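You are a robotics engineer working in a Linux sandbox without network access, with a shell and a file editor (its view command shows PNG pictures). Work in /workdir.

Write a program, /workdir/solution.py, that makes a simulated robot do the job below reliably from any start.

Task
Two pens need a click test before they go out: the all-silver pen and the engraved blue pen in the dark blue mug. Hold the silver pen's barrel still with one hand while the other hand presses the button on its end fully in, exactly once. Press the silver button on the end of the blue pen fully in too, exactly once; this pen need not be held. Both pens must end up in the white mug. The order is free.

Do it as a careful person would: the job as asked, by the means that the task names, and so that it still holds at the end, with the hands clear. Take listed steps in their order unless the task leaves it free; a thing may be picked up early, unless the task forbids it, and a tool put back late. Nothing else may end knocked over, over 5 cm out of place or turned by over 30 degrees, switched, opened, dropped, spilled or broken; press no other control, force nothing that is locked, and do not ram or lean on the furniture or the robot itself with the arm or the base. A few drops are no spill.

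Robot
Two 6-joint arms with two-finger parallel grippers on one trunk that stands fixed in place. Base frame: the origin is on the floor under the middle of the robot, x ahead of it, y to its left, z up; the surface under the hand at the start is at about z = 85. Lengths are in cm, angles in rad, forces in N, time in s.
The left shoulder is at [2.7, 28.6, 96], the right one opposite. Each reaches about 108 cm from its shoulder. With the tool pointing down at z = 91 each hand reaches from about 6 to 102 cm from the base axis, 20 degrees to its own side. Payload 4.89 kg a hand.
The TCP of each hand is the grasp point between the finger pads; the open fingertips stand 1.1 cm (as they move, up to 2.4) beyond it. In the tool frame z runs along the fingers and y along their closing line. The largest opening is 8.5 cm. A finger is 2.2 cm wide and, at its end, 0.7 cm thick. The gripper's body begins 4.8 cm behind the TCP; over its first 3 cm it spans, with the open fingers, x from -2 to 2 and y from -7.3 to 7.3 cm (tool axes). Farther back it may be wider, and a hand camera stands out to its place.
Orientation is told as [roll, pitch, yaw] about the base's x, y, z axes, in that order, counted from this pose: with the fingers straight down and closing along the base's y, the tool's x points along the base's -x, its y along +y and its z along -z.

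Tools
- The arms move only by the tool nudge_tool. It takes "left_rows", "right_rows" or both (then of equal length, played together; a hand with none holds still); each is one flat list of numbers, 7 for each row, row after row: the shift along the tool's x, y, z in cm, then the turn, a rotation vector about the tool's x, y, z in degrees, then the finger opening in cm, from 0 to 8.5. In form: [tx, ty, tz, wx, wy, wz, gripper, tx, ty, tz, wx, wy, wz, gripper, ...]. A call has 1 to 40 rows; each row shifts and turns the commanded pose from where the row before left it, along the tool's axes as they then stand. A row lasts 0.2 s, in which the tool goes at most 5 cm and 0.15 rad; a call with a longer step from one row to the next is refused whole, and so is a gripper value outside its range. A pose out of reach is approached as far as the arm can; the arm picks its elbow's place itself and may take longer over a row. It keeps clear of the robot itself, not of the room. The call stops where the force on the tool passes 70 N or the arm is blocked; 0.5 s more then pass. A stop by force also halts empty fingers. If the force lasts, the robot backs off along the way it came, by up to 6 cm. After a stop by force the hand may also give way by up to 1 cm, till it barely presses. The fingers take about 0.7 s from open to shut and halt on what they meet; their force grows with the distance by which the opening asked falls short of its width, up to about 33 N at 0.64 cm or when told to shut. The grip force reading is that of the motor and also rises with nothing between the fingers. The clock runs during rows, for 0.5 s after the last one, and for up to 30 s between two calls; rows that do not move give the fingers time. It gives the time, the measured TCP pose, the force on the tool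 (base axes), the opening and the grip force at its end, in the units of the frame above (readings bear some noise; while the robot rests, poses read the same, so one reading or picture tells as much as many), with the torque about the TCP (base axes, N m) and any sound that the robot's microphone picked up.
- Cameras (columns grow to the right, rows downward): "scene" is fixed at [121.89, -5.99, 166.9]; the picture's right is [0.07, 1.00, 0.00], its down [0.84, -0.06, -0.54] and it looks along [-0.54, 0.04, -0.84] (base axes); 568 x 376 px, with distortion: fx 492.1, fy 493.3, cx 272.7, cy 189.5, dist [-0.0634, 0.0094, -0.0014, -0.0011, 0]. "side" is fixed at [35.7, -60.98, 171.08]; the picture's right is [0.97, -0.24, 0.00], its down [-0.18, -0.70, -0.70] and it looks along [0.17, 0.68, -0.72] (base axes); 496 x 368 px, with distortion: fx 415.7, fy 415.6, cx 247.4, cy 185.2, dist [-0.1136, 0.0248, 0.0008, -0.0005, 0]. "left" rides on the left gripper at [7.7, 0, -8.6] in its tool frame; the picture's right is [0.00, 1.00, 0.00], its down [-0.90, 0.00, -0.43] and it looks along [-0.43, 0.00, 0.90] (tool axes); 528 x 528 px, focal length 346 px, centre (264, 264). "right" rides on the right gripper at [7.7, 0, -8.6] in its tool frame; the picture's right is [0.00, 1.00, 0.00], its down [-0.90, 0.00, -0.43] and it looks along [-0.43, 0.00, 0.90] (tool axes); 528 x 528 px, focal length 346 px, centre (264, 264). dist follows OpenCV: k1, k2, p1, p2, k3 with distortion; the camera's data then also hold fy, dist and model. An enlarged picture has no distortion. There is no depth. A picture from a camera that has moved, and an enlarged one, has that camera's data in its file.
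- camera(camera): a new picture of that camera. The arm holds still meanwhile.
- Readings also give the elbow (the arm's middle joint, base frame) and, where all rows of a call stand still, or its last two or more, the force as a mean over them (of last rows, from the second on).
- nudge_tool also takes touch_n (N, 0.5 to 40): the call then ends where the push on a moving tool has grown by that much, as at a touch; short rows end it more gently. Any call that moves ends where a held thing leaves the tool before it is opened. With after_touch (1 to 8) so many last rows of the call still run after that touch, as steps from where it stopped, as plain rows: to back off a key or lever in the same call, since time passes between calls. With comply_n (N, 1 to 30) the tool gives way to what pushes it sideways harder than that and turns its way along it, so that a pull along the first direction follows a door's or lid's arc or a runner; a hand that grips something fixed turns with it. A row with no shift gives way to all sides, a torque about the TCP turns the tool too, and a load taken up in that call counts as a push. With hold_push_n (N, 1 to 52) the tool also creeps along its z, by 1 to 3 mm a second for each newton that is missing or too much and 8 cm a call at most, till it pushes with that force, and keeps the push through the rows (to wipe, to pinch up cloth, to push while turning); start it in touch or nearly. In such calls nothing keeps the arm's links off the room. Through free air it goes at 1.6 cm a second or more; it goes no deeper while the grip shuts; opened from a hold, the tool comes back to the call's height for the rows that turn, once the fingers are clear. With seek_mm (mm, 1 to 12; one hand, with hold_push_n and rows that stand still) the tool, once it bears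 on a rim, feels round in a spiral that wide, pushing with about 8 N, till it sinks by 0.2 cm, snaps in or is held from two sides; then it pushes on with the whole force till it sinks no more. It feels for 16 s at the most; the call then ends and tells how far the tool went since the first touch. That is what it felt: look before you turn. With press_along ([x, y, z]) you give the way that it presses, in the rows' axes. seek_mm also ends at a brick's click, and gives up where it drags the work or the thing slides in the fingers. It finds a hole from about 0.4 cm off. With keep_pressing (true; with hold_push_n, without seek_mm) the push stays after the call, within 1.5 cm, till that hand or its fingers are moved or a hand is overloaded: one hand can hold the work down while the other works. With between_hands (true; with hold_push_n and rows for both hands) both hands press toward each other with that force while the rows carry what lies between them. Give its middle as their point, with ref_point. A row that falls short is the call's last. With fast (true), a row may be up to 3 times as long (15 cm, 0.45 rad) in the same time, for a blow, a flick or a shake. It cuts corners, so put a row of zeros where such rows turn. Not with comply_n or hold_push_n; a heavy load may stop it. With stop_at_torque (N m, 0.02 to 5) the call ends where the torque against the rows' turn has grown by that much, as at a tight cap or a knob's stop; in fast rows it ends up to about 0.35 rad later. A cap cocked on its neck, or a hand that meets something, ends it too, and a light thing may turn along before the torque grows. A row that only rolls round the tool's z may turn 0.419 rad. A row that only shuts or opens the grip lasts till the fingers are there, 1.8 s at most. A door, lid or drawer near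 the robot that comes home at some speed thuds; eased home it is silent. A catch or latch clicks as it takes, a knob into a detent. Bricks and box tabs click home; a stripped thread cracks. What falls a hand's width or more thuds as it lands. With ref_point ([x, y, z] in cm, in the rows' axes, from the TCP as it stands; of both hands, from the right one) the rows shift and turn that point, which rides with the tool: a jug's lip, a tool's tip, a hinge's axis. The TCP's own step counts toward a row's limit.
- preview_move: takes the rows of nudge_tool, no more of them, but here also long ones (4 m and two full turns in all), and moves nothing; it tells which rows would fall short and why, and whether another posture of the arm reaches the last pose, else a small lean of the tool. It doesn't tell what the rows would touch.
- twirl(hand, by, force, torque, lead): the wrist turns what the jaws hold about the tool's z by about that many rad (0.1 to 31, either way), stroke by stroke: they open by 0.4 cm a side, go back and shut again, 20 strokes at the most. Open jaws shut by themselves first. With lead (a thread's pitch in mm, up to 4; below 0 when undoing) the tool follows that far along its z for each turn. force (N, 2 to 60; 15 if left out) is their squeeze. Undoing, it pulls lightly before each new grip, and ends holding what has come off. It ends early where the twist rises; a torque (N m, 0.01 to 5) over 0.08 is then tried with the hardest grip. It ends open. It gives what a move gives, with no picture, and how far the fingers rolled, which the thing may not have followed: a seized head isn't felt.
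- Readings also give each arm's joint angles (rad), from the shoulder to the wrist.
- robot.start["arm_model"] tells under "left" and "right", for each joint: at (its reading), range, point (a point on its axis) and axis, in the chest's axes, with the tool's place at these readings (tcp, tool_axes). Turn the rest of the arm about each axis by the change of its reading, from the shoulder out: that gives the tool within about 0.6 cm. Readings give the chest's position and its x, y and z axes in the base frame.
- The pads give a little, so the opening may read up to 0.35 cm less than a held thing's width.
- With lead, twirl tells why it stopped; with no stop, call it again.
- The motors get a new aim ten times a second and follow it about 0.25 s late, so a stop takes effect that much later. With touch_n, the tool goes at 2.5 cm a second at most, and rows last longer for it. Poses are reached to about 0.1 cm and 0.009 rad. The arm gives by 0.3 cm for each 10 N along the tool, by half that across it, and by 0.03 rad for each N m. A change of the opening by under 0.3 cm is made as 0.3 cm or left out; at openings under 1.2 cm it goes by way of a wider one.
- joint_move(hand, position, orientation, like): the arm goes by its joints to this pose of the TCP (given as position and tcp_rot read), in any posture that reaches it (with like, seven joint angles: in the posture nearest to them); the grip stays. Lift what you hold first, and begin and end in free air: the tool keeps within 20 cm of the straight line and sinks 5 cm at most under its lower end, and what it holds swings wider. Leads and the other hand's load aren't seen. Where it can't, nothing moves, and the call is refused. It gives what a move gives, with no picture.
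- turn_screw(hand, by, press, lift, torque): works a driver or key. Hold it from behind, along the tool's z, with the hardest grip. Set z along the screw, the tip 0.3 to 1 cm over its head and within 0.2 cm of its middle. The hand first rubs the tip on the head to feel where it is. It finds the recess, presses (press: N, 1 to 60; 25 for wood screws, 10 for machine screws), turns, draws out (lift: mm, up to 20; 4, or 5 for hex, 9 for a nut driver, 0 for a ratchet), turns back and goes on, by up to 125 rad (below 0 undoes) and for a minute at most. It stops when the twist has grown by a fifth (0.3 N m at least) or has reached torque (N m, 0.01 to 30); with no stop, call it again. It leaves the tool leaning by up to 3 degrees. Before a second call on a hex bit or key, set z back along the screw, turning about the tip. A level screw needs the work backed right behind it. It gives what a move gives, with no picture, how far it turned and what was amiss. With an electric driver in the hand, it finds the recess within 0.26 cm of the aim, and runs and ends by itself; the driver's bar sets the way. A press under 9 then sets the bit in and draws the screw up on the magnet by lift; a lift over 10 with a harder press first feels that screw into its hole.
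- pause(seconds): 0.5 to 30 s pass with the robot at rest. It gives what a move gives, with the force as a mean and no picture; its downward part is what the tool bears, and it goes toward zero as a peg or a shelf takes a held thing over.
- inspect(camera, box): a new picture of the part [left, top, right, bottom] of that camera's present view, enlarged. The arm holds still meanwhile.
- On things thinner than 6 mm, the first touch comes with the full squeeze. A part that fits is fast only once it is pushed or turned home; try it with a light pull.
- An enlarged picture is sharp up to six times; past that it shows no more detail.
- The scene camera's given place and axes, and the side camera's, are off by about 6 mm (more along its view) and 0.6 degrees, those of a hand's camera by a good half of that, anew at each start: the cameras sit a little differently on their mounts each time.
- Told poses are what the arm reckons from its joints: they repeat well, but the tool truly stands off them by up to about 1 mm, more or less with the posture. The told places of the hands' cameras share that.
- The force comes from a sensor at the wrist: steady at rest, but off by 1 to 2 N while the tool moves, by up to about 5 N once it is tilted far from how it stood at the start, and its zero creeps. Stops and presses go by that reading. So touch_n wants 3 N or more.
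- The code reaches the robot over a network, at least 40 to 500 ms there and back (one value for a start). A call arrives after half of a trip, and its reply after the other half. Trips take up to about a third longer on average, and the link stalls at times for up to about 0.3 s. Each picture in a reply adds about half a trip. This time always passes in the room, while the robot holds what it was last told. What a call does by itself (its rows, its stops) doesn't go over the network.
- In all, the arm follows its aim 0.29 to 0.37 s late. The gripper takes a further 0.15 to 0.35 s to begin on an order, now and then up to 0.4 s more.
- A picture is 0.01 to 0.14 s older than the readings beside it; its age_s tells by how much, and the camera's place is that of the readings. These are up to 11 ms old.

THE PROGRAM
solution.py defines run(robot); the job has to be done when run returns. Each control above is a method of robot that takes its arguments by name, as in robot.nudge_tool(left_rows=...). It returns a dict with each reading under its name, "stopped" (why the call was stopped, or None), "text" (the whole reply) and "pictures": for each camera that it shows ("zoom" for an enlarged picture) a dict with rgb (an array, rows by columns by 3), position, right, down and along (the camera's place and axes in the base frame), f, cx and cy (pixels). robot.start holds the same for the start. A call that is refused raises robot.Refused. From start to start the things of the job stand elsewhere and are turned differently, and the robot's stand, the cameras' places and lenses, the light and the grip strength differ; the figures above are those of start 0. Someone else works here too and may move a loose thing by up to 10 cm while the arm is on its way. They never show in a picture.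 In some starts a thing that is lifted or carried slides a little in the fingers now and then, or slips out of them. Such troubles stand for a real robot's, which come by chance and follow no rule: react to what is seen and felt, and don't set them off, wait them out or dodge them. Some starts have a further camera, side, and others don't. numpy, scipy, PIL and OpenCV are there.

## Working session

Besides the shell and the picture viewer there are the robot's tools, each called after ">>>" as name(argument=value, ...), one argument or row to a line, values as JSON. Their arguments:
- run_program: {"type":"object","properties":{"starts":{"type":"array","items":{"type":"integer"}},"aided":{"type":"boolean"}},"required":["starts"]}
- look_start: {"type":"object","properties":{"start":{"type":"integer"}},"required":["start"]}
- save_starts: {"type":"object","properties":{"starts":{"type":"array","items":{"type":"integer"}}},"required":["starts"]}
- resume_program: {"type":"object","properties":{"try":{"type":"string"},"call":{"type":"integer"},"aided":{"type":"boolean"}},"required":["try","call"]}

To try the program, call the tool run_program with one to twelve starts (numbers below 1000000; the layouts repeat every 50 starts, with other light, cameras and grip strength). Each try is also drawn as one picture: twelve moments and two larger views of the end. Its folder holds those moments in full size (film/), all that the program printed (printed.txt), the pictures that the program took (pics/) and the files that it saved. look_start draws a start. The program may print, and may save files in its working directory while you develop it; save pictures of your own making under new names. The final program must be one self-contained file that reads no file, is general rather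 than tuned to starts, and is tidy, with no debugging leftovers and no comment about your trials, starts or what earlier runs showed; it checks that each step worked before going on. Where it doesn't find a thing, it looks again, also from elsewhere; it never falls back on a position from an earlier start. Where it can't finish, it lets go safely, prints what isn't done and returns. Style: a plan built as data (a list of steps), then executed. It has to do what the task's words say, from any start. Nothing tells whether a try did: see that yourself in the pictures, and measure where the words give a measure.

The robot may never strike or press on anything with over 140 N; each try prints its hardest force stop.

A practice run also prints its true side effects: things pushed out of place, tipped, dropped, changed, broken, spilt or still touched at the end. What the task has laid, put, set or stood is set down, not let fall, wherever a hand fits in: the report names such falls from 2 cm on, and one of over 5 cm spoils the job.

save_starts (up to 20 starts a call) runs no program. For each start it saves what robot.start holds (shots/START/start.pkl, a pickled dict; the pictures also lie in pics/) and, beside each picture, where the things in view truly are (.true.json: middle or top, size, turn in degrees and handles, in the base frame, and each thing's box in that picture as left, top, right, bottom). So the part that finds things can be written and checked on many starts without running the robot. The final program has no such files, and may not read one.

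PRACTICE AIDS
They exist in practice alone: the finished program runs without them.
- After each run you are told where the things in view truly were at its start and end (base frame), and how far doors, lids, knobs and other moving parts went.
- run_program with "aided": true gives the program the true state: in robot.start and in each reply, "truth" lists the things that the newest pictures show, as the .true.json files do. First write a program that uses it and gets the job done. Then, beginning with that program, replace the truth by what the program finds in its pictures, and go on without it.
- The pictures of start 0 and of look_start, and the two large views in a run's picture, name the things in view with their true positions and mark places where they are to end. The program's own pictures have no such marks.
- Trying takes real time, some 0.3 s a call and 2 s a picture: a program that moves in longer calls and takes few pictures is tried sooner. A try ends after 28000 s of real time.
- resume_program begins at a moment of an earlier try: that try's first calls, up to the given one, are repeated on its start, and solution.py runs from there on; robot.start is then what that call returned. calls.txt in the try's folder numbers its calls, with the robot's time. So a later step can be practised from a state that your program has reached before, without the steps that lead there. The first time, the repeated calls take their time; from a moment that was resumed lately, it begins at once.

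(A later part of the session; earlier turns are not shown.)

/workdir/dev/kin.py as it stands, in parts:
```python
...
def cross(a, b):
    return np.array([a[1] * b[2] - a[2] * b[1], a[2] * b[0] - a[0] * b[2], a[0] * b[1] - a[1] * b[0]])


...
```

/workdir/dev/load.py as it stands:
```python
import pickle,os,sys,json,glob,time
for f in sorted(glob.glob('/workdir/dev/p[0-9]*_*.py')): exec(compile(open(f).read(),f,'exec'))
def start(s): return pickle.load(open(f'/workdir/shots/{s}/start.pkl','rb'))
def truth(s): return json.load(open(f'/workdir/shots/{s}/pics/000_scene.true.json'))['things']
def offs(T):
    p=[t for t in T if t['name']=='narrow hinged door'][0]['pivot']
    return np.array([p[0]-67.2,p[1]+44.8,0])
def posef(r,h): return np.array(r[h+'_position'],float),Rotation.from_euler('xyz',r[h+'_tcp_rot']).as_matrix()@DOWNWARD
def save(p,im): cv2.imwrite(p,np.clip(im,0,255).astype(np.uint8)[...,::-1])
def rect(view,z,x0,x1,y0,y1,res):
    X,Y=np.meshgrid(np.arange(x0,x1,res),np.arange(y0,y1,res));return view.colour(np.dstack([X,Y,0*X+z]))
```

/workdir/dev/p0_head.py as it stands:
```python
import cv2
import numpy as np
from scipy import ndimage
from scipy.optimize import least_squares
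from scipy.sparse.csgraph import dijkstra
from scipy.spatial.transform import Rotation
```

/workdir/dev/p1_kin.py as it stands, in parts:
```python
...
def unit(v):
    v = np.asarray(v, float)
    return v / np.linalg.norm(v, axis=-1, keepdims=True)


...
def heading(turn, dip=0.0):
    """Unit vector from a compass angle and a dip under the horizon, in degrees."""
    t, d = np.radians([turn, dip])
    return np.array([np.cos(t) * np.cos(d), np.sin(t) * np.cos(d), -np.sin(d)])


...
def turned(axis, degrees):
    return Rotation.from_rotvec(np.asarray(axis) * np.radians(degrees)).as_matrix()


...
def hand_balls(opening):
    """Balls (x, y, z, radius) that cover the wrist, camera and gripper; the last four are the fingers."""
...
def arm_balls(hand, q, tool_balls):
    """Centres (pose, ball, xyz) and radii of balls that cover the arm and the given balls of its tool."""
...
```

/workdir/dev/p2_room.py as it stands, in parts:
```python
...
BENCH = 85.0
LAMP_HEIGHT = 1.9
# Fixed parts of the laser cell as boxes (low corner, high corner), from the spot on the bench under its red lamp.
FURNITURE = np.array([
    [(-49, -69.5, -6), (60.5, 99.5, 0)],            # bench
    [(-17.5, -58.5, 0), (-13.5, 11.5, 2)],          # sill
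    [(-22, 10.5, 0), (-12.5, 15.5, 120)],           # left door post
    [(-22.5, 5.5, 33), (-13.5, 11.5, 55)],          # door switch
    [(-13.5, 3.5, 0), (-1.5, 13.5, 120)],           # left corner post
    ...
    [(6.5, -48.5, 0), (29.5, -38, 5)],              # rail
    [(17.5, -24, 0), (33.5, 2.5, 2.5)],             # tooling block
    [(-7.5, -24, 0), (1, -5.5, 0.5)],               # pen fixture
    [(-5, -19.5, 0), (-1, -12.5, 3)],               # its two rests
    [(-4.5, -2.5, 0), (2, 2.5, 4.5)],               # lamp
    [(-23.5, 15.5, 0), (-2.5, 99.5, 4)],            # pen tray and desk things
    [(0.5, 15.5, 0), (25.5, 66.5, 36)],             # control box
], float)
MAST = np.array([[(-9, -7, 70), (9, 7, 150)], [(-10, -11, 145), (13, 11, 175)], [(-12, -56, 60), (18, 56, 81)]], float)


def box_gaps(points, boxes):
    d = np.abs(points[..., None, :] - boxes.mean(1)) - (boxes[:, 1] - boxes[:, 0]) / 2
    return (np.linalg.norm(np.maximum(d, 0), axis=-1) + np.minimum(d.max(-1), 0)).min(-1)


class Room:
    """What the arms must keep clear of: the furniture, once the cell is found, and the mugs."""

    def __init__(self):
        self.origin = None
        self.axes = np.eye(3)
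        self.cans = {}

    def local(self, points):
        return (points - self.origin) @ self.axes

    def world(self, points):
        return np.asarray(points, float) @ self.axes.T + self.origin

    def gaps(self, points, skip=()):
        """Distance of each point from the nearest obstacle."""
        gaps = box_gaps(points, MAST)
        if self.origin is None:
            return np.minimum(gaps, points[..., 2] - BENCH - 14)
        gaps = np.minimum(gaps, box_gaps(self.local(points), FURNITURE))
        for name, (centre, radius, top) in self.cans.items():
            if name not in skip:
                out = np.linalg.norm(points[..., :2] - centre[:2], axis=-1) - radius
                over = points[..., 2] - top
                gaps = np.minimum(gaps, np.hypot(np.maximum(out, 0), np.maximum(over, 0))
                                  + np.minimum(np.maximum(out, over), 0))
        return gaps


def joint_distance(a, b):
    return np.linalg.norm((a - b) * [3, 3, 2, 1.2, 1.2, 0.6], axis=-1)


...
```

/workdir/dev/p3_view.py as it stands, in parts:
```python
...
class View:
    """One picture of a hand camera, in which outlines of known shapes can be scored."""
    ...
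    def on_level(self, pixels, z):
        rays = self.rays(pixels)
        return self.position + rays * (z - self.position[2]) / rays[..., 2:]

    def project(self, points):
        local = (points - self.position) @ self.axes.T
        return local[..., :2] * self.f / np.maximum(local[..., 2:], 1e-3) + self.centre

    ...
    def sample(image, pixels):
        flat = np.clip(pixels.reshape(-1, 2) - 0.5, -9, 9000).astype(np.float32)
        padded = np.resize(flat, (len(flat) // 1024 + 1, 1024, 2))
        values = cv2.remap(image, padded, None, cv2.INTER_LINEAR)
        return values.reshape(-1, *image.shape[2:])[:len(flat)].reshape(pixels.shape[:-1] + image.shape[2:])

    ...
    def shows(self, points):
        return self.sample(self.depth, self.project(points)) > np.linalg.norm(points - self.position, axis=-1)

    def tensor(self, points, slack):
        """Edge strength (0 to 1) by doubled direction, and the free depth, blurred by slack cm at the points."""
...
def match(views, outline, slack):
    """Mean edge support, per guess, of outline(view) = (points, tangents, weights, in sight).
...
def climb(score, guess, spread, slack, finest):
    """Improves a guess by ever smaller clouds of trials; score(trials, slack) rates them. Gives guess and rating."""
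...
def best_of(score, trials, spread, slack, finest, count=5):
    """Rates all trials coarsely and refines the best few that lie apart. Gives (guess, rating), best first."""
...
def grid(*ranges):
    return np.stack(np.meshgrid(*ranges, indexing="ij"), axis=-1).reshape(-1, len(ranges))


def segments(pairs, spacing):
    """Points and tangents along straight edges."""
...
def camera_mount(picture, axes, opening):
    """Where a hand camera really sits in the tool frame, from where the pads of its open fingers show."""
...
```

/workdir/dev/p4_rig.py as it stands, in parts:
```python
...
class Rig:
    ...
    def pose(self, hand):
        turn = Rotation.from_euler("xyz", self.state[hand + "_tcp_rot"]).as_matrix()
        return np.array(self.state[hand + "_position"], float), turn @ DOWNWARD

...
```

View /workdir/v/f.png

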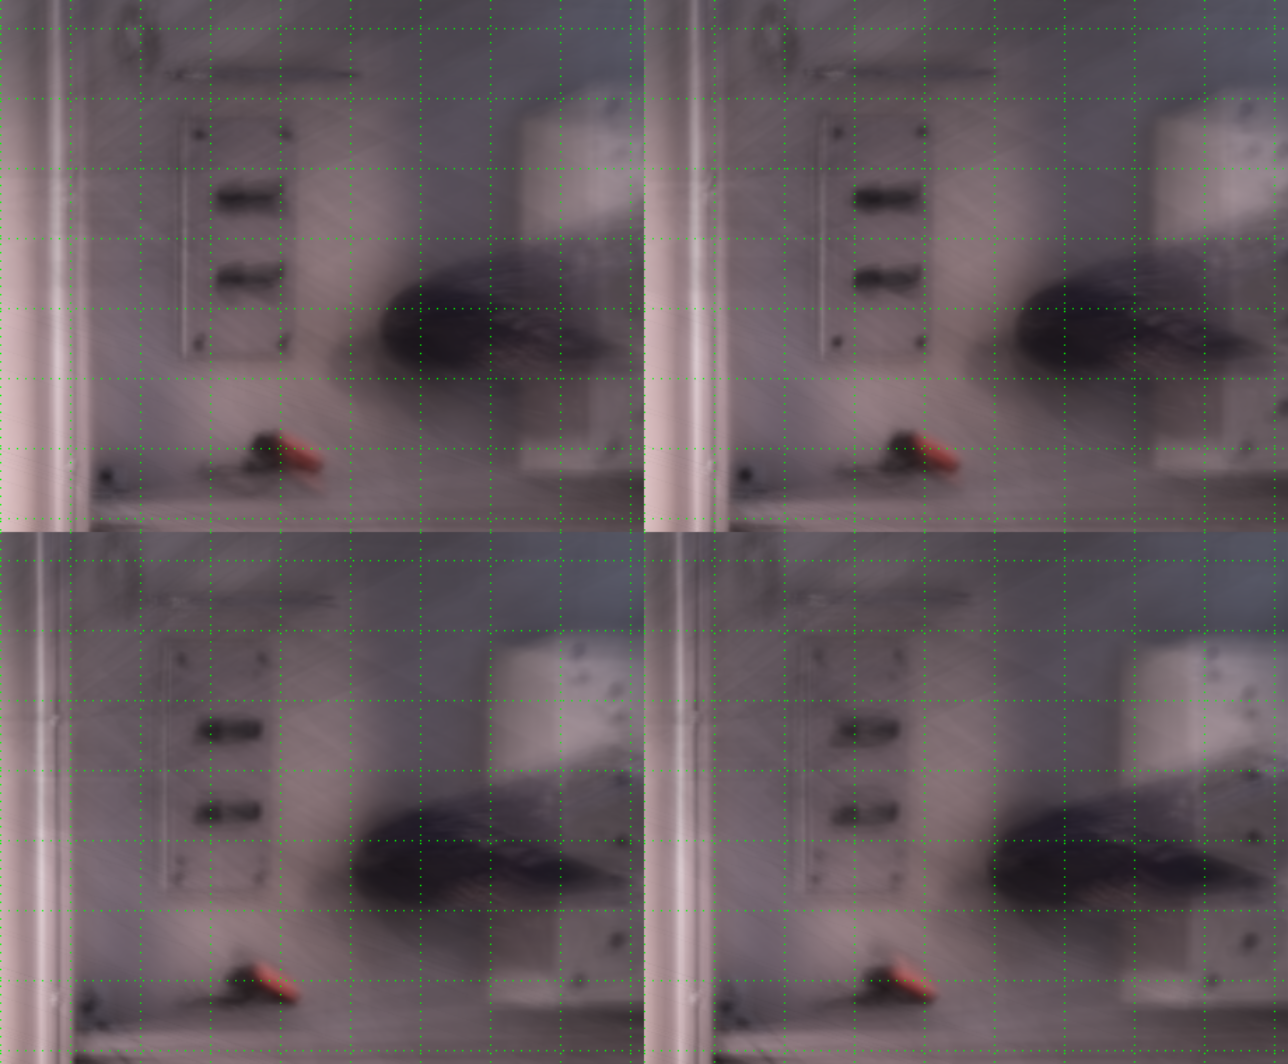

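```bash
cd /workdir; cat > dev/p5_find.py <<'E'
# ---------------------------------------------------------------- finding things

# Edges of the pen fixture, its rests, the tooling block and the sill, in the room's own frame.
LANDMARKS = ([((x, -23.7, 0.7), (x, -6.4, 0.7)) for x in (-7.25, 0.55)]
             + [((-7.25, y, 0.7), (0.55, y, 0.7)) for y in (-23.7, -6.4)] * 2
             + [((-4.6, y, 1), (-2, y, 1)) for y in (-18.5, -17.1, -12.8, -11.4)] * 2
             + [((17.6, -24, 0), (17.6, 1.5, 0))] + [((18, y, 2.4), (30, y, 2.4)) for y in (-24, 1.5)]
             + [((x, -35, 2), (x, 0, 2)) for x in (-17.5, -14.8)])
# A pen's outline as (distance from the button's end, radius, weight): along its sides, and round its steps.
PEN_SIDES = np.array([(s, 0.24, 1.5) for s in (0.15, 0.4, 0.65, 0.9)]
                     + [(s, PEN_RADIUS, 1) for s in (1.3, 1.6, *np.arange(2, 12, 0.8))]
                     + [(12.5, 0.28, 1.5), (12.9, 0.22, 1.5), (13.3, 0.16, 1.5)])
PEN_STEPS = np.array([(0, 0.24, 2.5), (0, -0.24, 2.5), (1.1, 0.45, 1.5), (1.38, 0.45, 1.5), (12.25, 0.33, 1.5)])


def find_cell(view):
    """Origin and axes of the room from its red lamp and the edges round it, or None."""
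    red, green, blue = np.moveaxis(cv2.GaussianBlur(view.rgb, (0, 0), 0.8), -1, 0)
    labels, count = ndimage.label((red > 130) & (red > 1.6 * green) & (red > 1.5 * blue))
    points, tangents = segments(LANDMARKS, 1.2)
    found = []

    def score(trials, slack):
        back = Rotation.from_euler("z", -trials[:, 2:]).as_matrix()
        origins = np.column_stack([trials[:, :2], np.full(len(trials), BENCH)])
        return match([view], lambda _: (points @ back + origins[:, None], tangents @ back, 1.0, True), slack)

    for label in range(1, count + 1):
        pixels = np.argwhere(labels == label)[:, ::-1] + 0.5
        lamp = view.on_level(pixels.mean(0), BENCH + LAMP_HEIGHT)
        if 0.25 < len(pixels) * (np.linalg.norm(lamp - view.position) / view.f) ** 2 < 8 and 60 < lamp[0] < 110:
            trials = [*lamp[:2], 0] + grid(*[np.arange(-1.5, 1.6, 0.3)] * 2, np.arange(-0.3, 0.31, 0.015))
            found += best_of(score, trials, [0.3, 0.3, 0.015], 0.25, 0.15, 2)
    guess, rating = max(found, key=lambda pair: pair[1], default=(None, 0))
    NOTE("cell", guess, rating, sorted(r for _, r in found)[-4:])
    return None if rating < CELL_RATING else (np.array([*guess[:2], BENCH]), turned(UP, np.degrees(guess[2])))


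def mug_outline(name, spots):
    outer, inner, height = MUGS[name]
    turns = np.arange(0, 2 * np.pi, np.pi / 10)
    out, around = (np.column_stack([np.cos(turns + t), np.sin(turns + t), 0 * turns]) for t in (0, np.pi / 2))
    rims = np.vstack([outer * out, inner * out]) + height * UP
    levels = np.linspace(1, height - 1, 5)[:, None] * UP
    feet = np.column_stack([spots, np.full(len(spots), BENCH)])[:, None]

    def outline(view):
        to_eye = (view.position - feet) * [1, 1, 0]
        near = np.minimum(outer / np.linalg.norm(to_eye, axis=-1, keepdims=True), 1)
        front, side = near * unit(to_eye), np.sqrt(1 - near ** 2) * np.cross(UP, unit(to_eye))
        walls = [feet + outer * (front + s * side) + levels for s in (-1, 1)]
        return np.hstack([feet + rims, *walls]), np.vstack([around, around, [UP] * 10]), 1.0, True

    return outline


def find_mug(view, name, spots):
    """The foot of the named mug, looked for at these spots (x, y), or None."""
    outer, inner, height = MUGS[name]
    spots = spots[view.shows(np.column_stack([spots, np.full(len(spots), BENCH + height)]))]
    if not len(spots):
        return None
    for spot, rating in best_of(lambda trials, slack: match([view], mug_outline(name, trials), slack),
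                                spots, [0.4, 0.4], 0.3, 0.07, 4):
        points = mug_outline(name, spot[None])(view)[0][0]
        rim = (points[:20] + points[20:40]) / 2
        colour = np.median(view.colour(rim[view.shows(rim)]), axis=0) if view.shows(rim).any() else np.zeros(3)
        pale = colour[:2].mean() > 0.5 * np.median(view.rgb) and colour[2] < 1.35 * colour[0]
        NOTE("mug", name, spot, rating, colour, np.median(view.rgb))
        if rating > MUG_RATING and pale == (name == "white"):
            return np.array([*spot, BENCH])
    return None


def past_mugs(points, eye, mugs):
    """Which points the eye can see past the walls of these mugs."""
    ray, clear = eye - points, True
    for name, foot in mugs.items():
        _, inner, height = MUGS[name]
        out = points[..., :2] - foot[:2]
        a, b, c = (ray[..., :2] ** 2).sum(-1), (out * ray[..., :2]).sum(-1), (out ** 2).sum(-1) - inner ** 2
        t = (-b - np.sign(c) * np.sqrt(np.maximum(b * b - a * c, 0))) / a
        clear = clear & ((b * b < a * c) | (t < 0) | (points[..., 2] + t * ray[..., 2] > BENCH + height))
    return clear


def pen_outline(ends, ways, mugs, length=PEN_LENGTH):
    """Outline of the first length cm of pens, given by their buttons' ends and their ways toward the tip."""
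    sides, steps = (np.repeat(table[table[:, 0] < length], 2, axis=0) for table in (PEN_SIDES, PEN_STEPS))
    s, radius, weights = np.vstack([sides, steps]).T[..., None]
    bearing = np.concatenate([np.resize([-np.pi / 2, np.pi / 2], len(sides)), np.resize([-0.4, 0.4], len(steps))])
    cos, sin, lengthwise = np.cos(bearing)[:, None], np.sin(bearing)[:, None], np.arange(len(s))[:, None] < len(sides)
    ends, ways = ends[:, None], ways[:, None]

    def outline(view):
        side = unit(np.cross(ways, view.position - ends))
        front = np.cross(side, ways)
        points = ends + s * ways + radius * (cos * front + sin * side)
        tangents = np.where(lengthwise, ways, cos * side - sin * front)
        return points, tangents, weights[:, 0], past_mugs(points, view.position, mugs)

    return outline


def pen_kind(view, pen, mugs):
    """Tells the two pens apart by the barrel's colour."""
    points = pen.at(np.linspace(1.6, 11.5, 40)[:, None])
    points = points[view.shows(points) & past_mugs(points, view.position, mugs)]
    if len(points) < 3:
        return None
    red, _, blue = np.median(view.colour(points) + 6, axis=0)
    NOTE("kind", red, blue, blue / red)
    return "blue" if blue > 1.6 * red else "silver"


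def refine_pen(views, pen, mugs, shift, tilt, doubt=lambda ends, ways: 0.0):
    """Fits a pen to the views, from a guess that is good to about shift cm and tilt rad. Gives pen and rating."""
    sides = aim(pen.way, np.roll(pen.way, 1) + 0.01).T[:2]
    length = 8 if pen.mug else PEN_LENGTH

    def poses(trials):
        ways = unit(pen.way + trials[:, 3:] @ sides)
        return pen.at(2) + trials[:, :3] - 2 * ways, ways

    def score(trials, slack):
        return match(views, pen_outline(*poses(trials), mugs, length), slack) - doubt(*poses(trials))

    guess, rating = climb(score, np.zeros(5), [shift] * 3 + [tilt] * 2, 0.15, 0.035)
    ends, ways = poses(guess[None])
    return Pen(ends[0], ways[0], pen.mug), rating


def leaning(name, foot):
    """Doubt about pens that don't stand on this mug's bottom and lean on its rim."""
    _, inner, height = MUGS[name]

    def doubt(ends, ways):
        tips = ends + PEN_LENGTH * ways - foot
        rims = tips + ways * (height - tips[:, 2:]) / ways[:, 2:]
        return (0.2 * (tips[:, 2] - MUG_BOTTOM) ** 2 + 0.1 * (np.hypot(*rims.T[:2]) - inner + 0.56) ** 2
                + 0.1 * np.maximum(np.hypot(*tips.T[:2]) - inner, 0) ** 2)

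    return doubt


def find_standing(views, kind, name, mugs):
    """The pen of this kind that stands in the named mug, or None."""
    _, inner, height = MUGS[name]

    def poses(trials):
        tips = mugs[name] + np.column_stack([trials[:, :2], np.full(len(trials), MUG_BOTTOM)])
        rims = mugs[name] + height * UP + (inner - 0.56) * np.column_stack(
            [np.cos(trials[:, 2]), np.sin(trials[:, 2]), np.zeros(len(trials))])
        return tips + PEN_LENGTH * unit(rims - tips), unit(tips - rims)

    def score(trials, slack):
        return (match(views, pen_outline(*poses(trials), mugs, 8), slack)
                - np.maximum(np.hypot(*trials.T[:2]) - inner, 0))

    trials = grid(*[np.arange(-3.3, 3.4, 0.6)] * 2, np.arange(0, 2 * np.pi, 0.05))
    for guess, _ in best_of(score, trials[np.hypot(*trials.T[:2]) < inner], [0.8, 0.8, 0.06], 0.15, 0.05, 6):
        ends, ways = poses(guess[None])
        pen, rating = refine_pen(views, Pen(ends[0], ways[0], name), mugs, 0.12, 0.02, leaning(name, mugs[name]))
        NOTE("standing", kind, name, pen, rating)
        if rating > STANDING_RATING and pen_kind(views[-1], pen, mugs) == kind:
            return pen
    return None


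def clip_contrast(view, pen):
    """How much more contrast the barrel shows where its clip should be than at the mirrored place."""
    side = unit(np.cross(pen.way, view.position - pen.end))
    spreads = []
    for first in (1.8, PEN_LENGTH - 5.6):
        points = pen.at(np.linspace(first, first + 3.8, 20)[:, None, None]) + np.linspace(-0.8, 0.8, 25)[:, None] * side
        spreads.append(np.abs(np.diff(np.log(view.colour(points).mean(-1) + 20), axis=1)).mean())
    return np.log((spreads[0] + 1e-3) / (spreads[1] + 1e-3))


def find_lying(view, kind, room, middle, radius):
    """The pen of this kind that lies within radius cm of the middle, or None."""
    spots = middle[:2] + grid(*[np.arange(-radius - 6, radius + 6, 0.3)] * 2)
    spots = np.column_stack([spots, room.ground(spots) + PEN_RADIUS])
    strength = np.hypot(*view.sample(view.tensor(spots, 0.2), view.project(spots)).T[:2])
    spots = spots[(strength > 0.4) & view.shows(spots) & (room.gaps(spots) > 0.2)]
    trials = np.array([(*spot, turn) for spot in spots[:, :2] for turn in np.arange(0, 2 * np.pi, 0.05)])

    def poses(trials):
        ways = np.column_stack([np.cos(trials[:, 2]), np.sin(trials[:, 2]), np.zeros(len(trials))])
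        levels = room.ground(trials[:, :2] + 6 * ways[:, :2]) + PEN_RADIUS
        return np.column_stack([trials[:, :2], levels]) - BUTTON * ways, ways

    def score(trials, slack):
        return match([view], pen_outline(*poses(trials), room.mugs), slack)

    ends, ways = poses(trials.reshape(-1, 3))
    trials = trials[np.linalg.norm(ends + 7 * ways - middle, axis=1) < radius]
    if not len(trials):
        return None
    found = []
    for guess, _ in best_of(score, trials, [0.3, 0.3, 0.04], 0.2, 0.05, 8):
        turned_round = guess + [*((PEN_LENGTH - 2 * BUTTON) * heading(np.degrees(guess[2]))[:2]), np.pi]
        for start in (guess, turned_round):
            better, rating = climb(score, start, [0.2, 0.2, 0.015], 0.12, 0.04)
            pen = Pen(*(rows[0] for rows in poses(better[None])), None)
            clip = clip_contrast(view, pen)
            NOTE("lying", pen, rating, clip)
            if rating > LYING_RATING and pen_kind(view, pen, room.mugs) == kind:
                found.append((rating + 0.1 * np.clip(clip, -1, 1), pen))
    return max(found, key=lambda pair: pair[0], default=(0, None))[1]


def find_held(views, pen, pinch, closing, mugs):
    """Fits a held pen that may have slid or swung, about the closing line at the pinch, from the given pose."""
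    swing = np.cross(closing, pen.way)

    def poses(trials):
        ways = pen.way * np.cos(trials[:, 2:]) + swing * np.sin(trials[:, 2:])
        return pinch + trials[:, 1:2] * swing + (trials[:, :1] - (pinch - pen.end) @ pen.way) * ways, ways

    def score(trials, slack):
        return match(views, pen_outline(*poses(trials), mugs), slack)

    trials = grid(np.arange(-3, 3.1, 0.25), np.arange(-1.5, 1.6, 0.25), np.arange(-1.2, 1.21, 0.03))
    fits = []
    for guess, _ in best_of(score, trials, [0.25, 0.25, 0.03], 0.2, 0.1, 3):
        fits.append(refine_pen(views, Pen(*(rows[0] for rows in poses(guess[None])), None), mugs, 0.12, 0.015,
                               lambda ends, ways: 0.3 * ((ends - pinch) @ closing) ** 2 + 10 * (ways @ closing) ** 2))
    found, rating = max(fits, key=lambda pair: pair[1])
    NOTE("held", found, [r for _, r in fits])
    return found if rating > HELD_RATING else None


CELL_RATING, MUG_RATING, STANDING_RATING, LYING_RATING, HELD_RATING = 0.2, 0.35, 0.3, 0.3, 0.25


E
python - <<'E'
s=open('/workdir/dev/p0_head.py').read()
s="from typing import NamedTuple\n\n"+s
open('/workdir/dev/p0_head.py','w').write(s)
s=open('/workdir/dev/p2_room.py').read()
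s=s.replace('''LAMP_HEIGHT = 1.9
''','''LAMP_HEIGHT = 1.9
MUGS = {"white": (3.9, 3.5, 9.5), "blue": (4.1, 3.7, 10.3)}     # outer radius, inner radius, height
MUG_BOTTOM = 0.5
PEN_LENGTH, PEN_RADIUS, BUTTON = 13.75, 0.5, 1.05
''')
s=s.replace('''    [(17.5, -24, 0), (33.5, 2.5, 2.5)],             # tooling block
    [(-7.5, -24, 0), (1, -5.5, 0.5)],               # pen fixture
    [(-5, -19.5, 0), (-1, -12.5, 3)],               # its two rests
''','''    [(-5, -18.6, 0), (-1.5, -11.3, 2.8)],           # rests on the pen fixture
''')
s=s.replace('''    [(0.5, 15.5, 0), (25.5, 66.5, 36)],             # control box
], float)
''','''    [(0.5, 15.5, 0), (25.5, 66.5, 36)],             # control box
    [(-7.3, -23.7, 0), (0.6, -6.4, 0.7)],           # pen fixture
    [(17.6, -24, 0), (33.5, 1.5, 2.4)],             # tooling block
], float)
PLATFORMS = FURNITURE[-2:]
''')
i=s.index('class Room');j=s.index('def joint_distance')
s=s[:i]+'''def can_gaps(points, foot, radius, height):
    out = np.linalg.norm(points[..., :2] - foot[:2], axis=-1) - radius
    over = points[..., 2] - foot[2] - height
    return np.hypot(np.maximum(out, 0), np.maximum(over, 0)) + np.minimum(np.maximum(out, over), 0)


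class Pen(NamedTuple):
    """The end of a pen's button, the way from there toward its tip, and the mug that it stands in."""
    end: np.ndarray
    way: np.ndarray
    mug: str = None

    def at(self, distance):
        return self.end + distance * self.way

    def gaps(self, points):
        along = np.clip((points - self.end) @ self.way, 0, PEN_LENGTH)
        return np.linalg.norm(points - self.at(along[..., None]), axis=-1) - PEN_RADIUS


class Room:
    """What the arms must keep clear of: the furniture, once the cell is found, and the mugs."""

    def __init__(self):
        self.origin = None
        self.axes = np.eye(3)
        self.mugs = {}

    def local(self, points):
        return (points - self.origin) @ self.axes

    def world(self, points):
        return np.asarray(points, float) @ self.axes.T + self.origin

    def ground(self, spots):
        """Height of what a pen would lie on at these spots (x, y)."""
        spots = ((spots - self.origin[:2]) @ self.axes[:2, :2])[:, None]
        over = ((spots > PLATFORMS[:, 0, :2]) & (spots < PLATFORMS[:, 1, :2])).all(-1)
        return BENCH + (over * PLATFORMS[:, 1, 2]).max(-1)

    def gaps(self, points, close=False):
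        """Distance of each point from the nearest obstacle; unless close, a mug counts with pens in it."""
        gaps = box_gaps(points, MAST)
        if self.origin is None:
            return np.minimum(gaps, np.minimum(points[..., 2] - BENCH - 14, 56 - points[..., 0]))
        gaps = np.minimum(gaps, box_gaps(self.local(points), FURNITURE))
        for name, foot in self.mugs.items():
            outer, _, height = MUGS[name]
            body = can_gaps(points, foot, outer, height) if close else can_gaps(points, foot, outer + 1.5, height + 3)
            gaps = np.minimum(gaps, np.minimum(body, can_gaps(points, foot, outer + 3.9, height - 1.2)))
        return gaps


'''+s[j:]
open('/workdir/dev/p2_room.py','w').write(s)
s=open('/workdir/dev/load.py').read()
s+='''
def fmt(x):
    if isinstance(x,Pen): return f"Pen({x.end.round(2).tolist()},{x.way.round(3).tolist()},{x.mug})"
    if isinstance(x,np.ndarray): return str(x.round(2).tolist())
    if isinstance(x,(float,np.floating)): return f"{x:.3f}"
    if isinstance(x,(list,tuple)): return '['+','.join(fmt(y) for y in x)+']'
    return str(x)
def NOTE(*a): print(*[fmt(x) for x in a])
def sview(r,h,pic=None,mount=None):
    p,A=posef(r,h)
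    if mount is None: mount=camera_mount(r['pictures'][h],A,8.53)[0]
    c,rad=arm_balls(h,np.delete(r[h+'_joint angles'],2),hand_balls(r[h+'_opening']))
    return View(pic or r['pictures'][h],p+A@mount,(c[0],rad))
'''
open('/workdir/dev/load.py','w').write(s)
E
cat > /tmp/b.py <<'E'
exec(open('/workdir/dev/load.py').read())
r=start(0);mount=camera_mount(r['pictures']['right'],posef(r,'right')[1],8.53)[0]
def ld(f,key): 
    d=pickle.load(open(f'runs/{f}.pkl','rb'));return sview(d['r'],'right',d[key],mount)
t=time.time()
b1=ld('005_start0/b1','pic');room=Room();room.origin,room.axes=find_cell(b1);print(time.time()-t)
room.mugs['blue']=find_mug(b1,'blue',room.origin[:2]+[10,-9]+grid(*[np.arange(-14,14,.4)]*2));print(time.time()-t)
for n in('b2','b3','b4'): find_mug(ld('005_start0/'+n,'pic'),'blue',room.origin[:2]+[10,-9]+grid(*[np.arange(-14,14,.4)]*2))
print('true end',np.array([97.1,1.6,97.0])+.525*unit([.26,-.42,.87]))
V=[ld('005_start0/'+n,'zoom') for n in('b1','b2','b3','b4')]
for vs in([V[0]],[V[1]],[V[2]],[V[3]],V[::2],V): t=time.time();find_standing(vs,'blue','blue',room.mugs);print(time.time()-t)
for f,k in(('s2','pic'),('s1','pic'),('b1','pic')):
    t=time.time();NOTE('=>',find_lying(ld('005_start0/'+f,k),'silver',room,np.array([84,-13,85.5]),13),time.time()-t)
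E
python /tmp/b.py
```

```text
cell [84.89, 13.39, 0.01] 0.438 [0.430,0.438]
0.24831008911132812
mug blue [95.38, 5.17] 0.541 [30.770000457763672, 28.649999618530273, 48.189998626708984] 114.000
0.3288130760192871
mug blue [95.08, 4.93] 0.515 [10.579999923706055, 8.449999809265137, 29.920000076293945] 83.000
mug blue [95.14, 4.89] 0.574 [9.829999923706055, 6.5, 31.75] 79.000
mug blue [95.11, 5.1] 0.548 [15.420000076293945, 11.6899995803833, 31.940000534057617] 77.000
true end [97.23643862  1.37959916 97.4565446 ]
standing blue blue Pen([97.14, 1.16, 97.58],[-0.058, 0.469, -0.881],blue) 0.616
kind 44.761 103.094 2.303
0.38767528533935547
standing blue blue Pen([97.31, 1.32, 97.39],[-0.061, 0.491, -0.869],blue) 0.617
kind 11.422 50.000 4.378
0.4143812656402588
standing blue blue Pen([96.53, 1.04, 98.05],[0.033, 0.408, -0.912],blue) 0.707
kind 15.000 53.688 3.579
0.3949267864227295
standing blue blue Pen([97.11, 1.18, 97.63],[-0.082, 0.475, -0.876],blue) 0.535
kind 18.163 62.922 3.464
0.41269350051879883
standing blue blue Pen([97.0, 1.08, 97.69],[-0.06, 0.452, -0.89],blue) 0.556
kind 14.028 51.384 3.663
0.5548219680786133
standing blue blue Pen([97.05, 1.1, 97.67],[-0.121, 0.456, -0.882],blue) 0.545
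kind 19.246 59.906 3.113
1.1095876693725586
lying Pen([76.28, -13.05, 85.5],[1.0, -0.007, 0.0],None) 0.465 0.844
kind 103.924 116.174 1.118
lying Pen([89.91, -13.08, 85.5],[-1.0, -0.008, 0.0],None) 0.354 -0.915
kind 101.934 119.400 1.171
lying Pen([76.28, -13.05, 85.5],[1.0, -0.007, 0.0],None) 0.466 0.849
kind 103.375 115.734 1.120
lying Pen([89.91, -13.08, 85.5],[-1.0, -0.009, 0.0],None) 0.354 -0.916
kind 101.961 119.336 1.170
lying Pen([76.23, -13.19, 85.5],[0.999, 0.032, 0.0],None) 0.404 0.861
kind 95.141 98.498 1.035
lying Pen([89.99, -12.18, 85.5],[-0.998, -0.065, 0.0],None) 0.268 -0.990
lying Pen([89.91, -13.08, 85.5],[-1.0, -0.008, 0.0],None) 0.355 -0.919
kind 102.059 119.096 1.167
lying Pen([76.21, -13.17, 85.5],[1.0, 0.006, 0.0],None) 0.455 0.975
kind 106.461 119.699 1.124
lying Pen([84.18, -9.37, 86.2],[0.133, 0.991, 0.0],None) 0.287 0.347
lying Pen([86.22, 3.84, 86.2],[-0.108, -0.994, 0.0],None) 0.198 0.064
lying Pen([78.35, -9.38, 86.2],[-0.072, 0.997, 0.0],None) 0.279 1.200
lying Pen([76.73, 3.86, 85.5],[0.037, -0.999, 0.0],None) 0.260 -0.801
lying Pen([78.67, -9.19, 85.5],[-0.194, 0.981, 0.0],None) 0.279 0.991
lying Pen([75.78, 3.77, 85.5],[0.159, -0.987, 0.0],None) 0.180 -1.554
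lying Pen([90.33, -13.03, 85.5],[-0.999, 0.041, 0.0],None) 0.271 -0.827
lying Pen([76.22, -12.62, 85.5],[0.999, -0.041, 0.0],None) 0.397 0.841
kind 89.211 94.312 1.057
=> Pen([76.21, -13.17, 85.5],[1.0, 0.006, 0.0],None) 2.723
lying Pen([76.41, -13.16, 85.5],[0.999, 0.046, 0.0],None) 0.412 0.882
kind 88.125 88.031 0.999
lying Pen([89.96, -12.6, 85.5],[-0.999, -0.039, 0.0],None) 0.284 -0.848
lying Pen([76.41, -13.16, 85.5],[0.999, 0.046, 0.0],None) 0.412 0.875
kind 88.407 88.246 0.998
lying Pen([89.96, -12.6, 85.5],[-0.999, -0.039, 0.0],None) 0.285 -0.846
lying Pen([83.83, -9.49, 86.2],[-0.041, 0.999, 0.0],None) 0.369 0.298
kind 106.989 100.688 0.941
lying Pen([83.23, 4.06, 86.2],[0.046, -0.999, 0.0],None) 0.277 -0.237
lying Pen([83.84, -9.49, 86.2],[-0.042, 0.999, 0.0],None) 0.370 0.295
kind 107.125 100.629 0.939
lying Pen([83.24, 4.06, 86.2],[0.045, -0.999, 0.0],None) 0.277 -0.234
lying Pen([89.9, -13.12, 85.5],[-1.0, 0.001, 0.0],None) 0.341 -0.822
kind 85.537 94.744 1.108
lying Pen([76.39, -13.13, 85.5],[1.0, 0.003, 0.0],None) 0.423 0.779
kind 85.812 94.425 1.100
lying Pen([89.97, -13.19, 85.5],[-1.0, -0.03, 0.0],None) 0.331 -0.792
kind 80.758 92.518 1.146
lying Pen([76.4, -13.16, 85.5],[0.999, 0.045, 0.0],None) 0.413 0.873
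kind 88.078 87.949 0.999
lying Pen([77.89, -9.48, 86.2],[-0.031, 1.0, 0.0],None) 0.325 -0.109
kind 103.642 96.312 0.929
lying Pen([77.08, 3.95, 85.5],[0.013, -1.0, 0.0],None) 0.202 -0.086
lying Pen([84.68, -9.34, 85.5],[0.242, 0.97, 0.0],None) 0.248 -0.274
lying Pen([87.95, 3.87, 85.5],[-0.234, -0.972, 0.0],None) 0.184 0.401
=> Pen([76.39, -13.13, 85.5],[1.0, 0.003, 0.0],None) 2.622
lying Pen([76.58, -13.16, 85.5],[1.0, -0.007, 0.0],None) 0.392 1.083
kind 139.931 152.358 1.089
lying Pen([90.1, -13.22, 85.5],[-1.0, 0.01, 0.0],None) 0.347 -1.169
kind 120.339 124.844 1.037
lying Pen([76.58, -13.16, 85.5],[1.0, -0.007, 0.0],None) 0.392 1.084
kind 139.377 151.654 1.088
lying Pen([90.1, -13.22, 85.5],[-1.0, 0.01, 0.0],None) 0.345 -1.172
kind 120.727 125.896 1.043
lying Pen([76.16, -13.75, 85.5],[0.999, 0.044, 0.0],None) 0.366 1.099
kind 108.910 120.499 1.106
lying Pen([89.94, -13.18, 85.5],[-0.999, -0.041, 0.0],None) 0.341 -1.117
kind 108.840 119.375 1.097
lying Pen([90.11, -13.22, 85.5],[-1.0, 0.01, 0.0],None) 0.348 -1.174
kind 120.742 125.525 1.040
lying Pen([76.17, -13.28, 85.5],[1.0, 0.007, 0.0],None) 0.402 1.165
kind 145.659 156.451 1.074
lying Pen([91.11, -13.13, 85.5],[-1.0, -0.007, 0.0],None) 0.318 -0.368
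kind 116.810 126.333 1.082
lying Pen([77.14, -13.14, 85.5],[1.0, -0.01, 0.0],None) 0.279 0.532
lying Pen([77.89, -13.29, 85.5],[1.0, 0.012, 0.0],None) 0.298 -0.005
lying Pen([91.11, -13.13, 85.5],[-1.0, -0.007, 0.0],None) 0.318 -0.369
kind 117.148 126.667 1.081
lying Pen([77.67, -13.15, 85.5],[1.0, -0.005, 0.0],None) 0.294 0.133
lying Pen([91.11, -13.13, 85.5],[-1.0, -0.007, 0.0],None) 0.317 -0.368
kind 116.853 126.511 1.083
lying Pen([74.8, -13.48, 85.5],[0.997, 0.075, 0.0],None) 0.288 1.289
lying Pen([88.27, -12.46, 85.5],[-0.997, -0.077, 0.0],None) 0.192 -1.197
=> Pen([76.17, -13.28, 85.5],[1.0, 0.007, 0.0],None) 2.070
```

```bash
cd /workdir; cat >> dev/load.py <<'E'
def draw(v,items,k=1,gamma=.55):
    im=cv2.resize(255*(v.rgb/255)**gamma,None,fx=k,fy=k,interpolation=cv2.INTER_CUBIC)
    for outline,col in items:
        P,T,w,vis=outline(v);vis=np.broadcast_to(vis,P.shape[:2])[0]&v.shows(P[0])
        for x,y in v.project(P[0][vis])*k: cv2.circle(im,(int(x),int(y)),1,col,-1)
    return im
def po(pen,mugs={}): return pen_outline(pen.end[None],pen.way[None],mugs)
E
cat > /tmp/b.py <<'E'
exec(open('/workdir/dev/load.py').read())
r=start(0);mount=camera_mount(r['pictures']['right'],posef(r,'right')[1],8.53)[0]
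def ld(f,key): 
    d=pickle.load(open(f'runs/{f}.pkl','rb'));return sview(d['r'],'right',d[key],mount)
mugs={'blue':np.array([95.1,5.0,85])}
V=[ld('005_start0/'+n,'zoom') for n in('b1','b2','b3','b4')]
tp=Pen(np.array([97.236,1.38,97.457]),unit([-.26,.42,-.87]),'blue')
p=find_standing(V,'blue','blue',mugs)
NOTE(refine_pen(V,tp,mugs,.05,.01))
ims=[draw(v,[(po(tp,mugs),(0,255,0)),(po(p,mugs),(255,0,0)),(mug_outline('blue',mugs['blue'][None,:2]),(255,255,0))],1.2) for v in V]
save('v/f.png',np.vstack([np.hstack(ims[:2]),np.hstack(ims[2:])]))
E
python /tmp/b.py
```

```text
standing blue blue Pen([97.04, 1.11, 97.67],[-0.101, 0.459, -0.883],blue) 0.549
kind 16.973 60.359 3.556
[Pen([97.15, 1.18, 97.58],[-0.247, 0.433, -0.867],blue),0.489]
```

View /workdir/v/f.png

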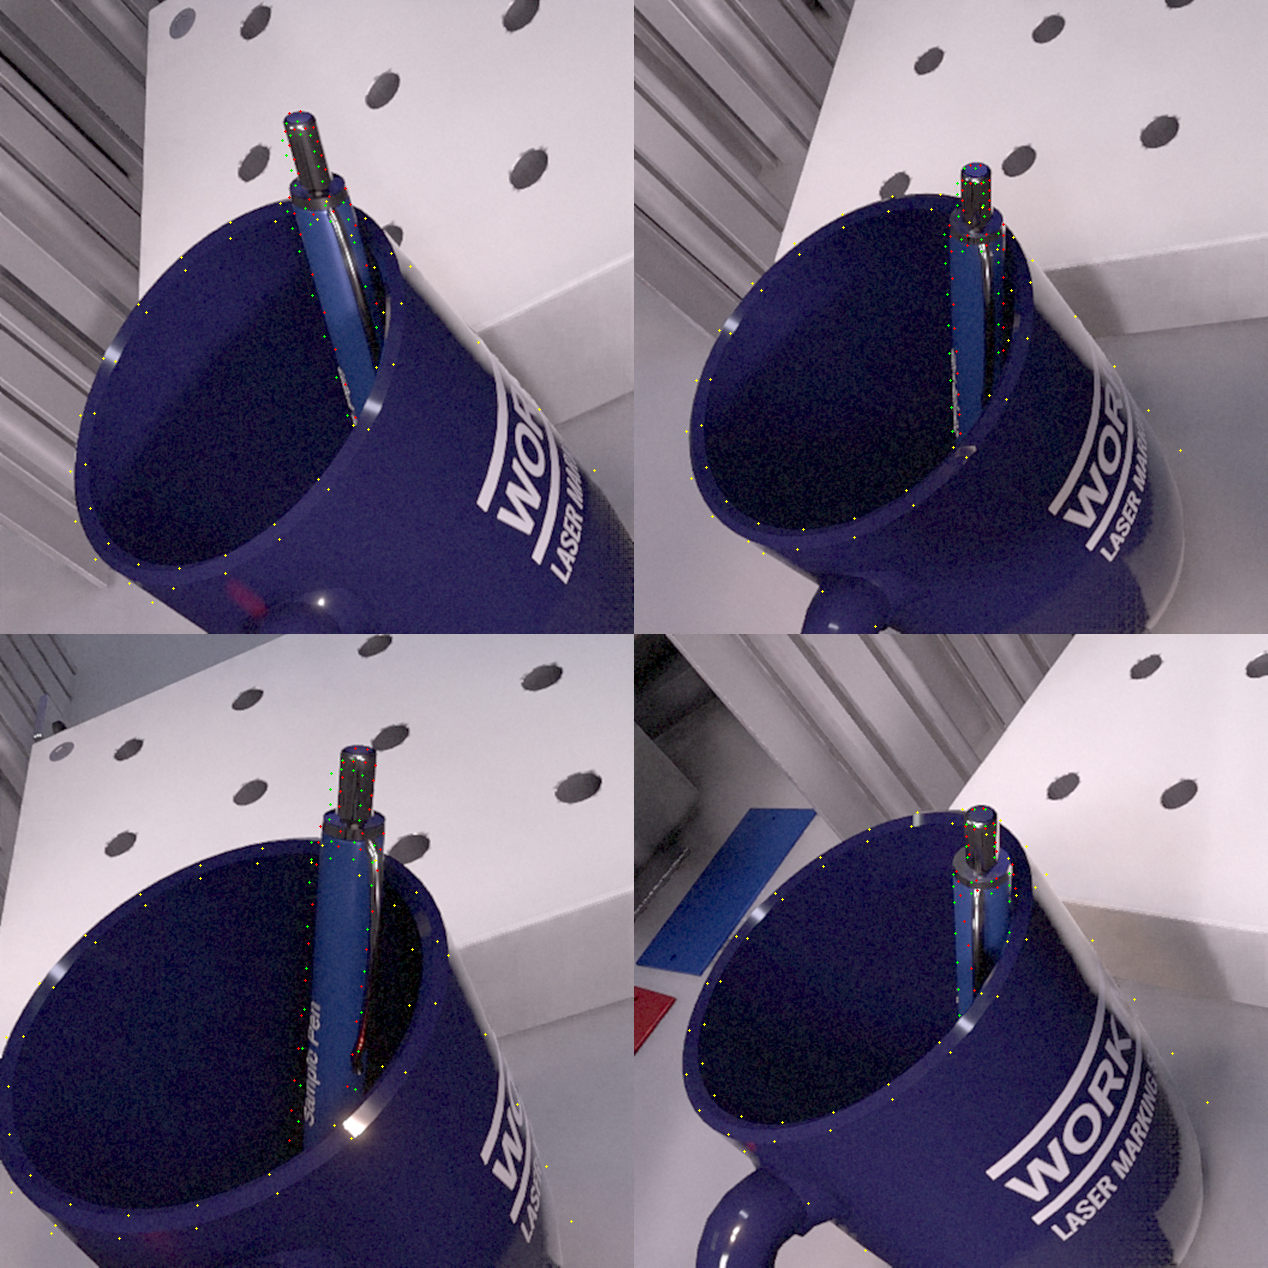

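```bash
cd /workdir; python - <<'E'
s=open('dev/p5_find.py').read()
s=s.replace('''    outer, inner, height = MUGS[name]
    turns =''','''    outer, inner, height, base = MUGS[name]
    turns =''')
s=s.replace('''    levels = np.linspace(1, height - 1, 5)[:, None] * UP
''','''    share = np.linspace(0.15, 0.9, 5)[:, None]
    radii, taper = base + (outer - base) * share, (outer - base) / height
''')
s=s.replace('''        near = np.minimum(outer / np.linalg.norm(to_eye, axis=-1, keepdims=True), 1)
''','''        near = np.minimum((base + taper * (view.position[2] - BENCH)) / np.linalg.norm(to_eye, axis=-1)[..., None], 1)
''')
s=s.replace("walls = [feet + outer * (front + s * side) + levels for s in (-1, 1)]","walls = [feet + radii * (front + s * side) + share * height * UP for s in (-1, 1)]")
s=s.replace("    outer, inner, height = MUGS[name]\n    spots = spots[","    height = MUGS[name].height\n    spots = spots[")
s=s.replace("_, inner, height = MUGS[name]","_, inner, height, _ = MUGS[name]")
open('dev/p5_find.py','w').write(s)
s=open('dev/p2_room.py').read()
s=s.replace('''MUGS = {"white": (3.9, 3.5, 9.5), "blue": (4.1, 3.7, 10.3)}     # outer radius, inner radius, height
''','''Mug = namedtuple("Mug", "outer inner height base")
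MUGS = {"white": Mug(3.9, 3.5, 9.5, 3.9), "blue": Mug(4.1, 3.7, 10.3, 3.7)}
''').replace("outer, _, height = MUGS[name]","outer, _, height, _ = MUGS[name]")
open('dev/p2_room.py','w').write(s)
s=open('dev/p0_head.py').read()
open('dev/p0_head.py','w').write("from collections import namedtuple\n"+s)
E
cat > /tmp/b.py <<'E'
exec(open('/workdir/dev/load.py').read())
r=start(0);mount=camera_mount(r['pictures']['right'],posef(r,'right')[1],8.53)[0]
def ld(f,key,m=mount): 
    d=pickle.load(open(f'runs/{f}.pkl','rb'));return sview(d['r'],'right',d[key],m)
V=[ld('005_start0/'+n,k) for n in('b1','b2','b3','b4') for k in('pic',)]+[ld('008_start0/g0','zoom')]
def sc(T,sl):
    o=[]
    for t in T:
        MUGS['blue']=Mug(*t[2:]);o.append(match(V,mug_outline('blue',t[None,:2]),sl)[0])
    return np.array(o)
g,q=climb(sc,[95,5,4.1,3.7,10.3,3.6],[.15]*6,.12,.04);NOTE(g,q)
ims=[draw(v,[(mug_outline('blue',g[None,:2]),(255,255,0))],1) for v in [ld('005_start0/'+n,'zoom') for n in('b2','b4')]]
W=[]
for s in range(14):
    r=start(s);c=np.array([t for t in truth(s) if t['name']=='mug' and t['size'][2]<10][0]['centre'])
    for h in('left','right'):
        v=sview(r,h);u=v.project(c)
        if 50<u[0]<480 and 50<u[1]<280:
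            v.position=v.position-c*[1,1,0];W.append(v)
W=W[:10];print(len(W))
def sc(T,sl):
    o=[]
    for t in T:
        MUGS['white']=Mug(*t);o.append(np.mean([match([v],mug_outline('white',d[None]),sl)[0] for v,d in zip(W,D)]))
    return np.array(o)
for it in range(2):
    D=[climb(lambda T,sl:match([v],mug_outline('white',T),sl),[0,0],[.3,.3],.2,.07)[0] for v in W];NOTE(np.mean(D,0),np.std(D,0))
    g,q=climb(sc,MUGS['white'],[.12]*4,.1,.06);NOTE(g,q);MUGS['white']=Mug(*g)
for v,d in list(zip(W,D))[:2]:
    u=(v.project(np.array([0,0,90.]))*4).astype(int);im=np.pad(draw(v,[(mug_outline('white',d[None]),(255,0,0))],4,1),((264,264),(264,264),(0,0)));ims.append(im[u[1]:u[1]+528,u[0]:u[0]+528])
save('v/f.png',np.vstack([np.hstack(ims[:2]),np.hstack(ims[2:])]))
E
time python /tmp/b.py
```

```text
[94.97, 4.83, 4.04, 4.05, 10.43, 3.56] 0.577
10
[-0.09, -0.26] [1.15, 1.38]
[3.57, 3.57, 9.44, 4.02] 0.742
[-0.16, -0.26] [1.09, 1.31]
[3.58, 3.58, 9.42, 4.03] 0.710
real	0m20.066s
user	0m19.655s
sys	0m0.618s
```

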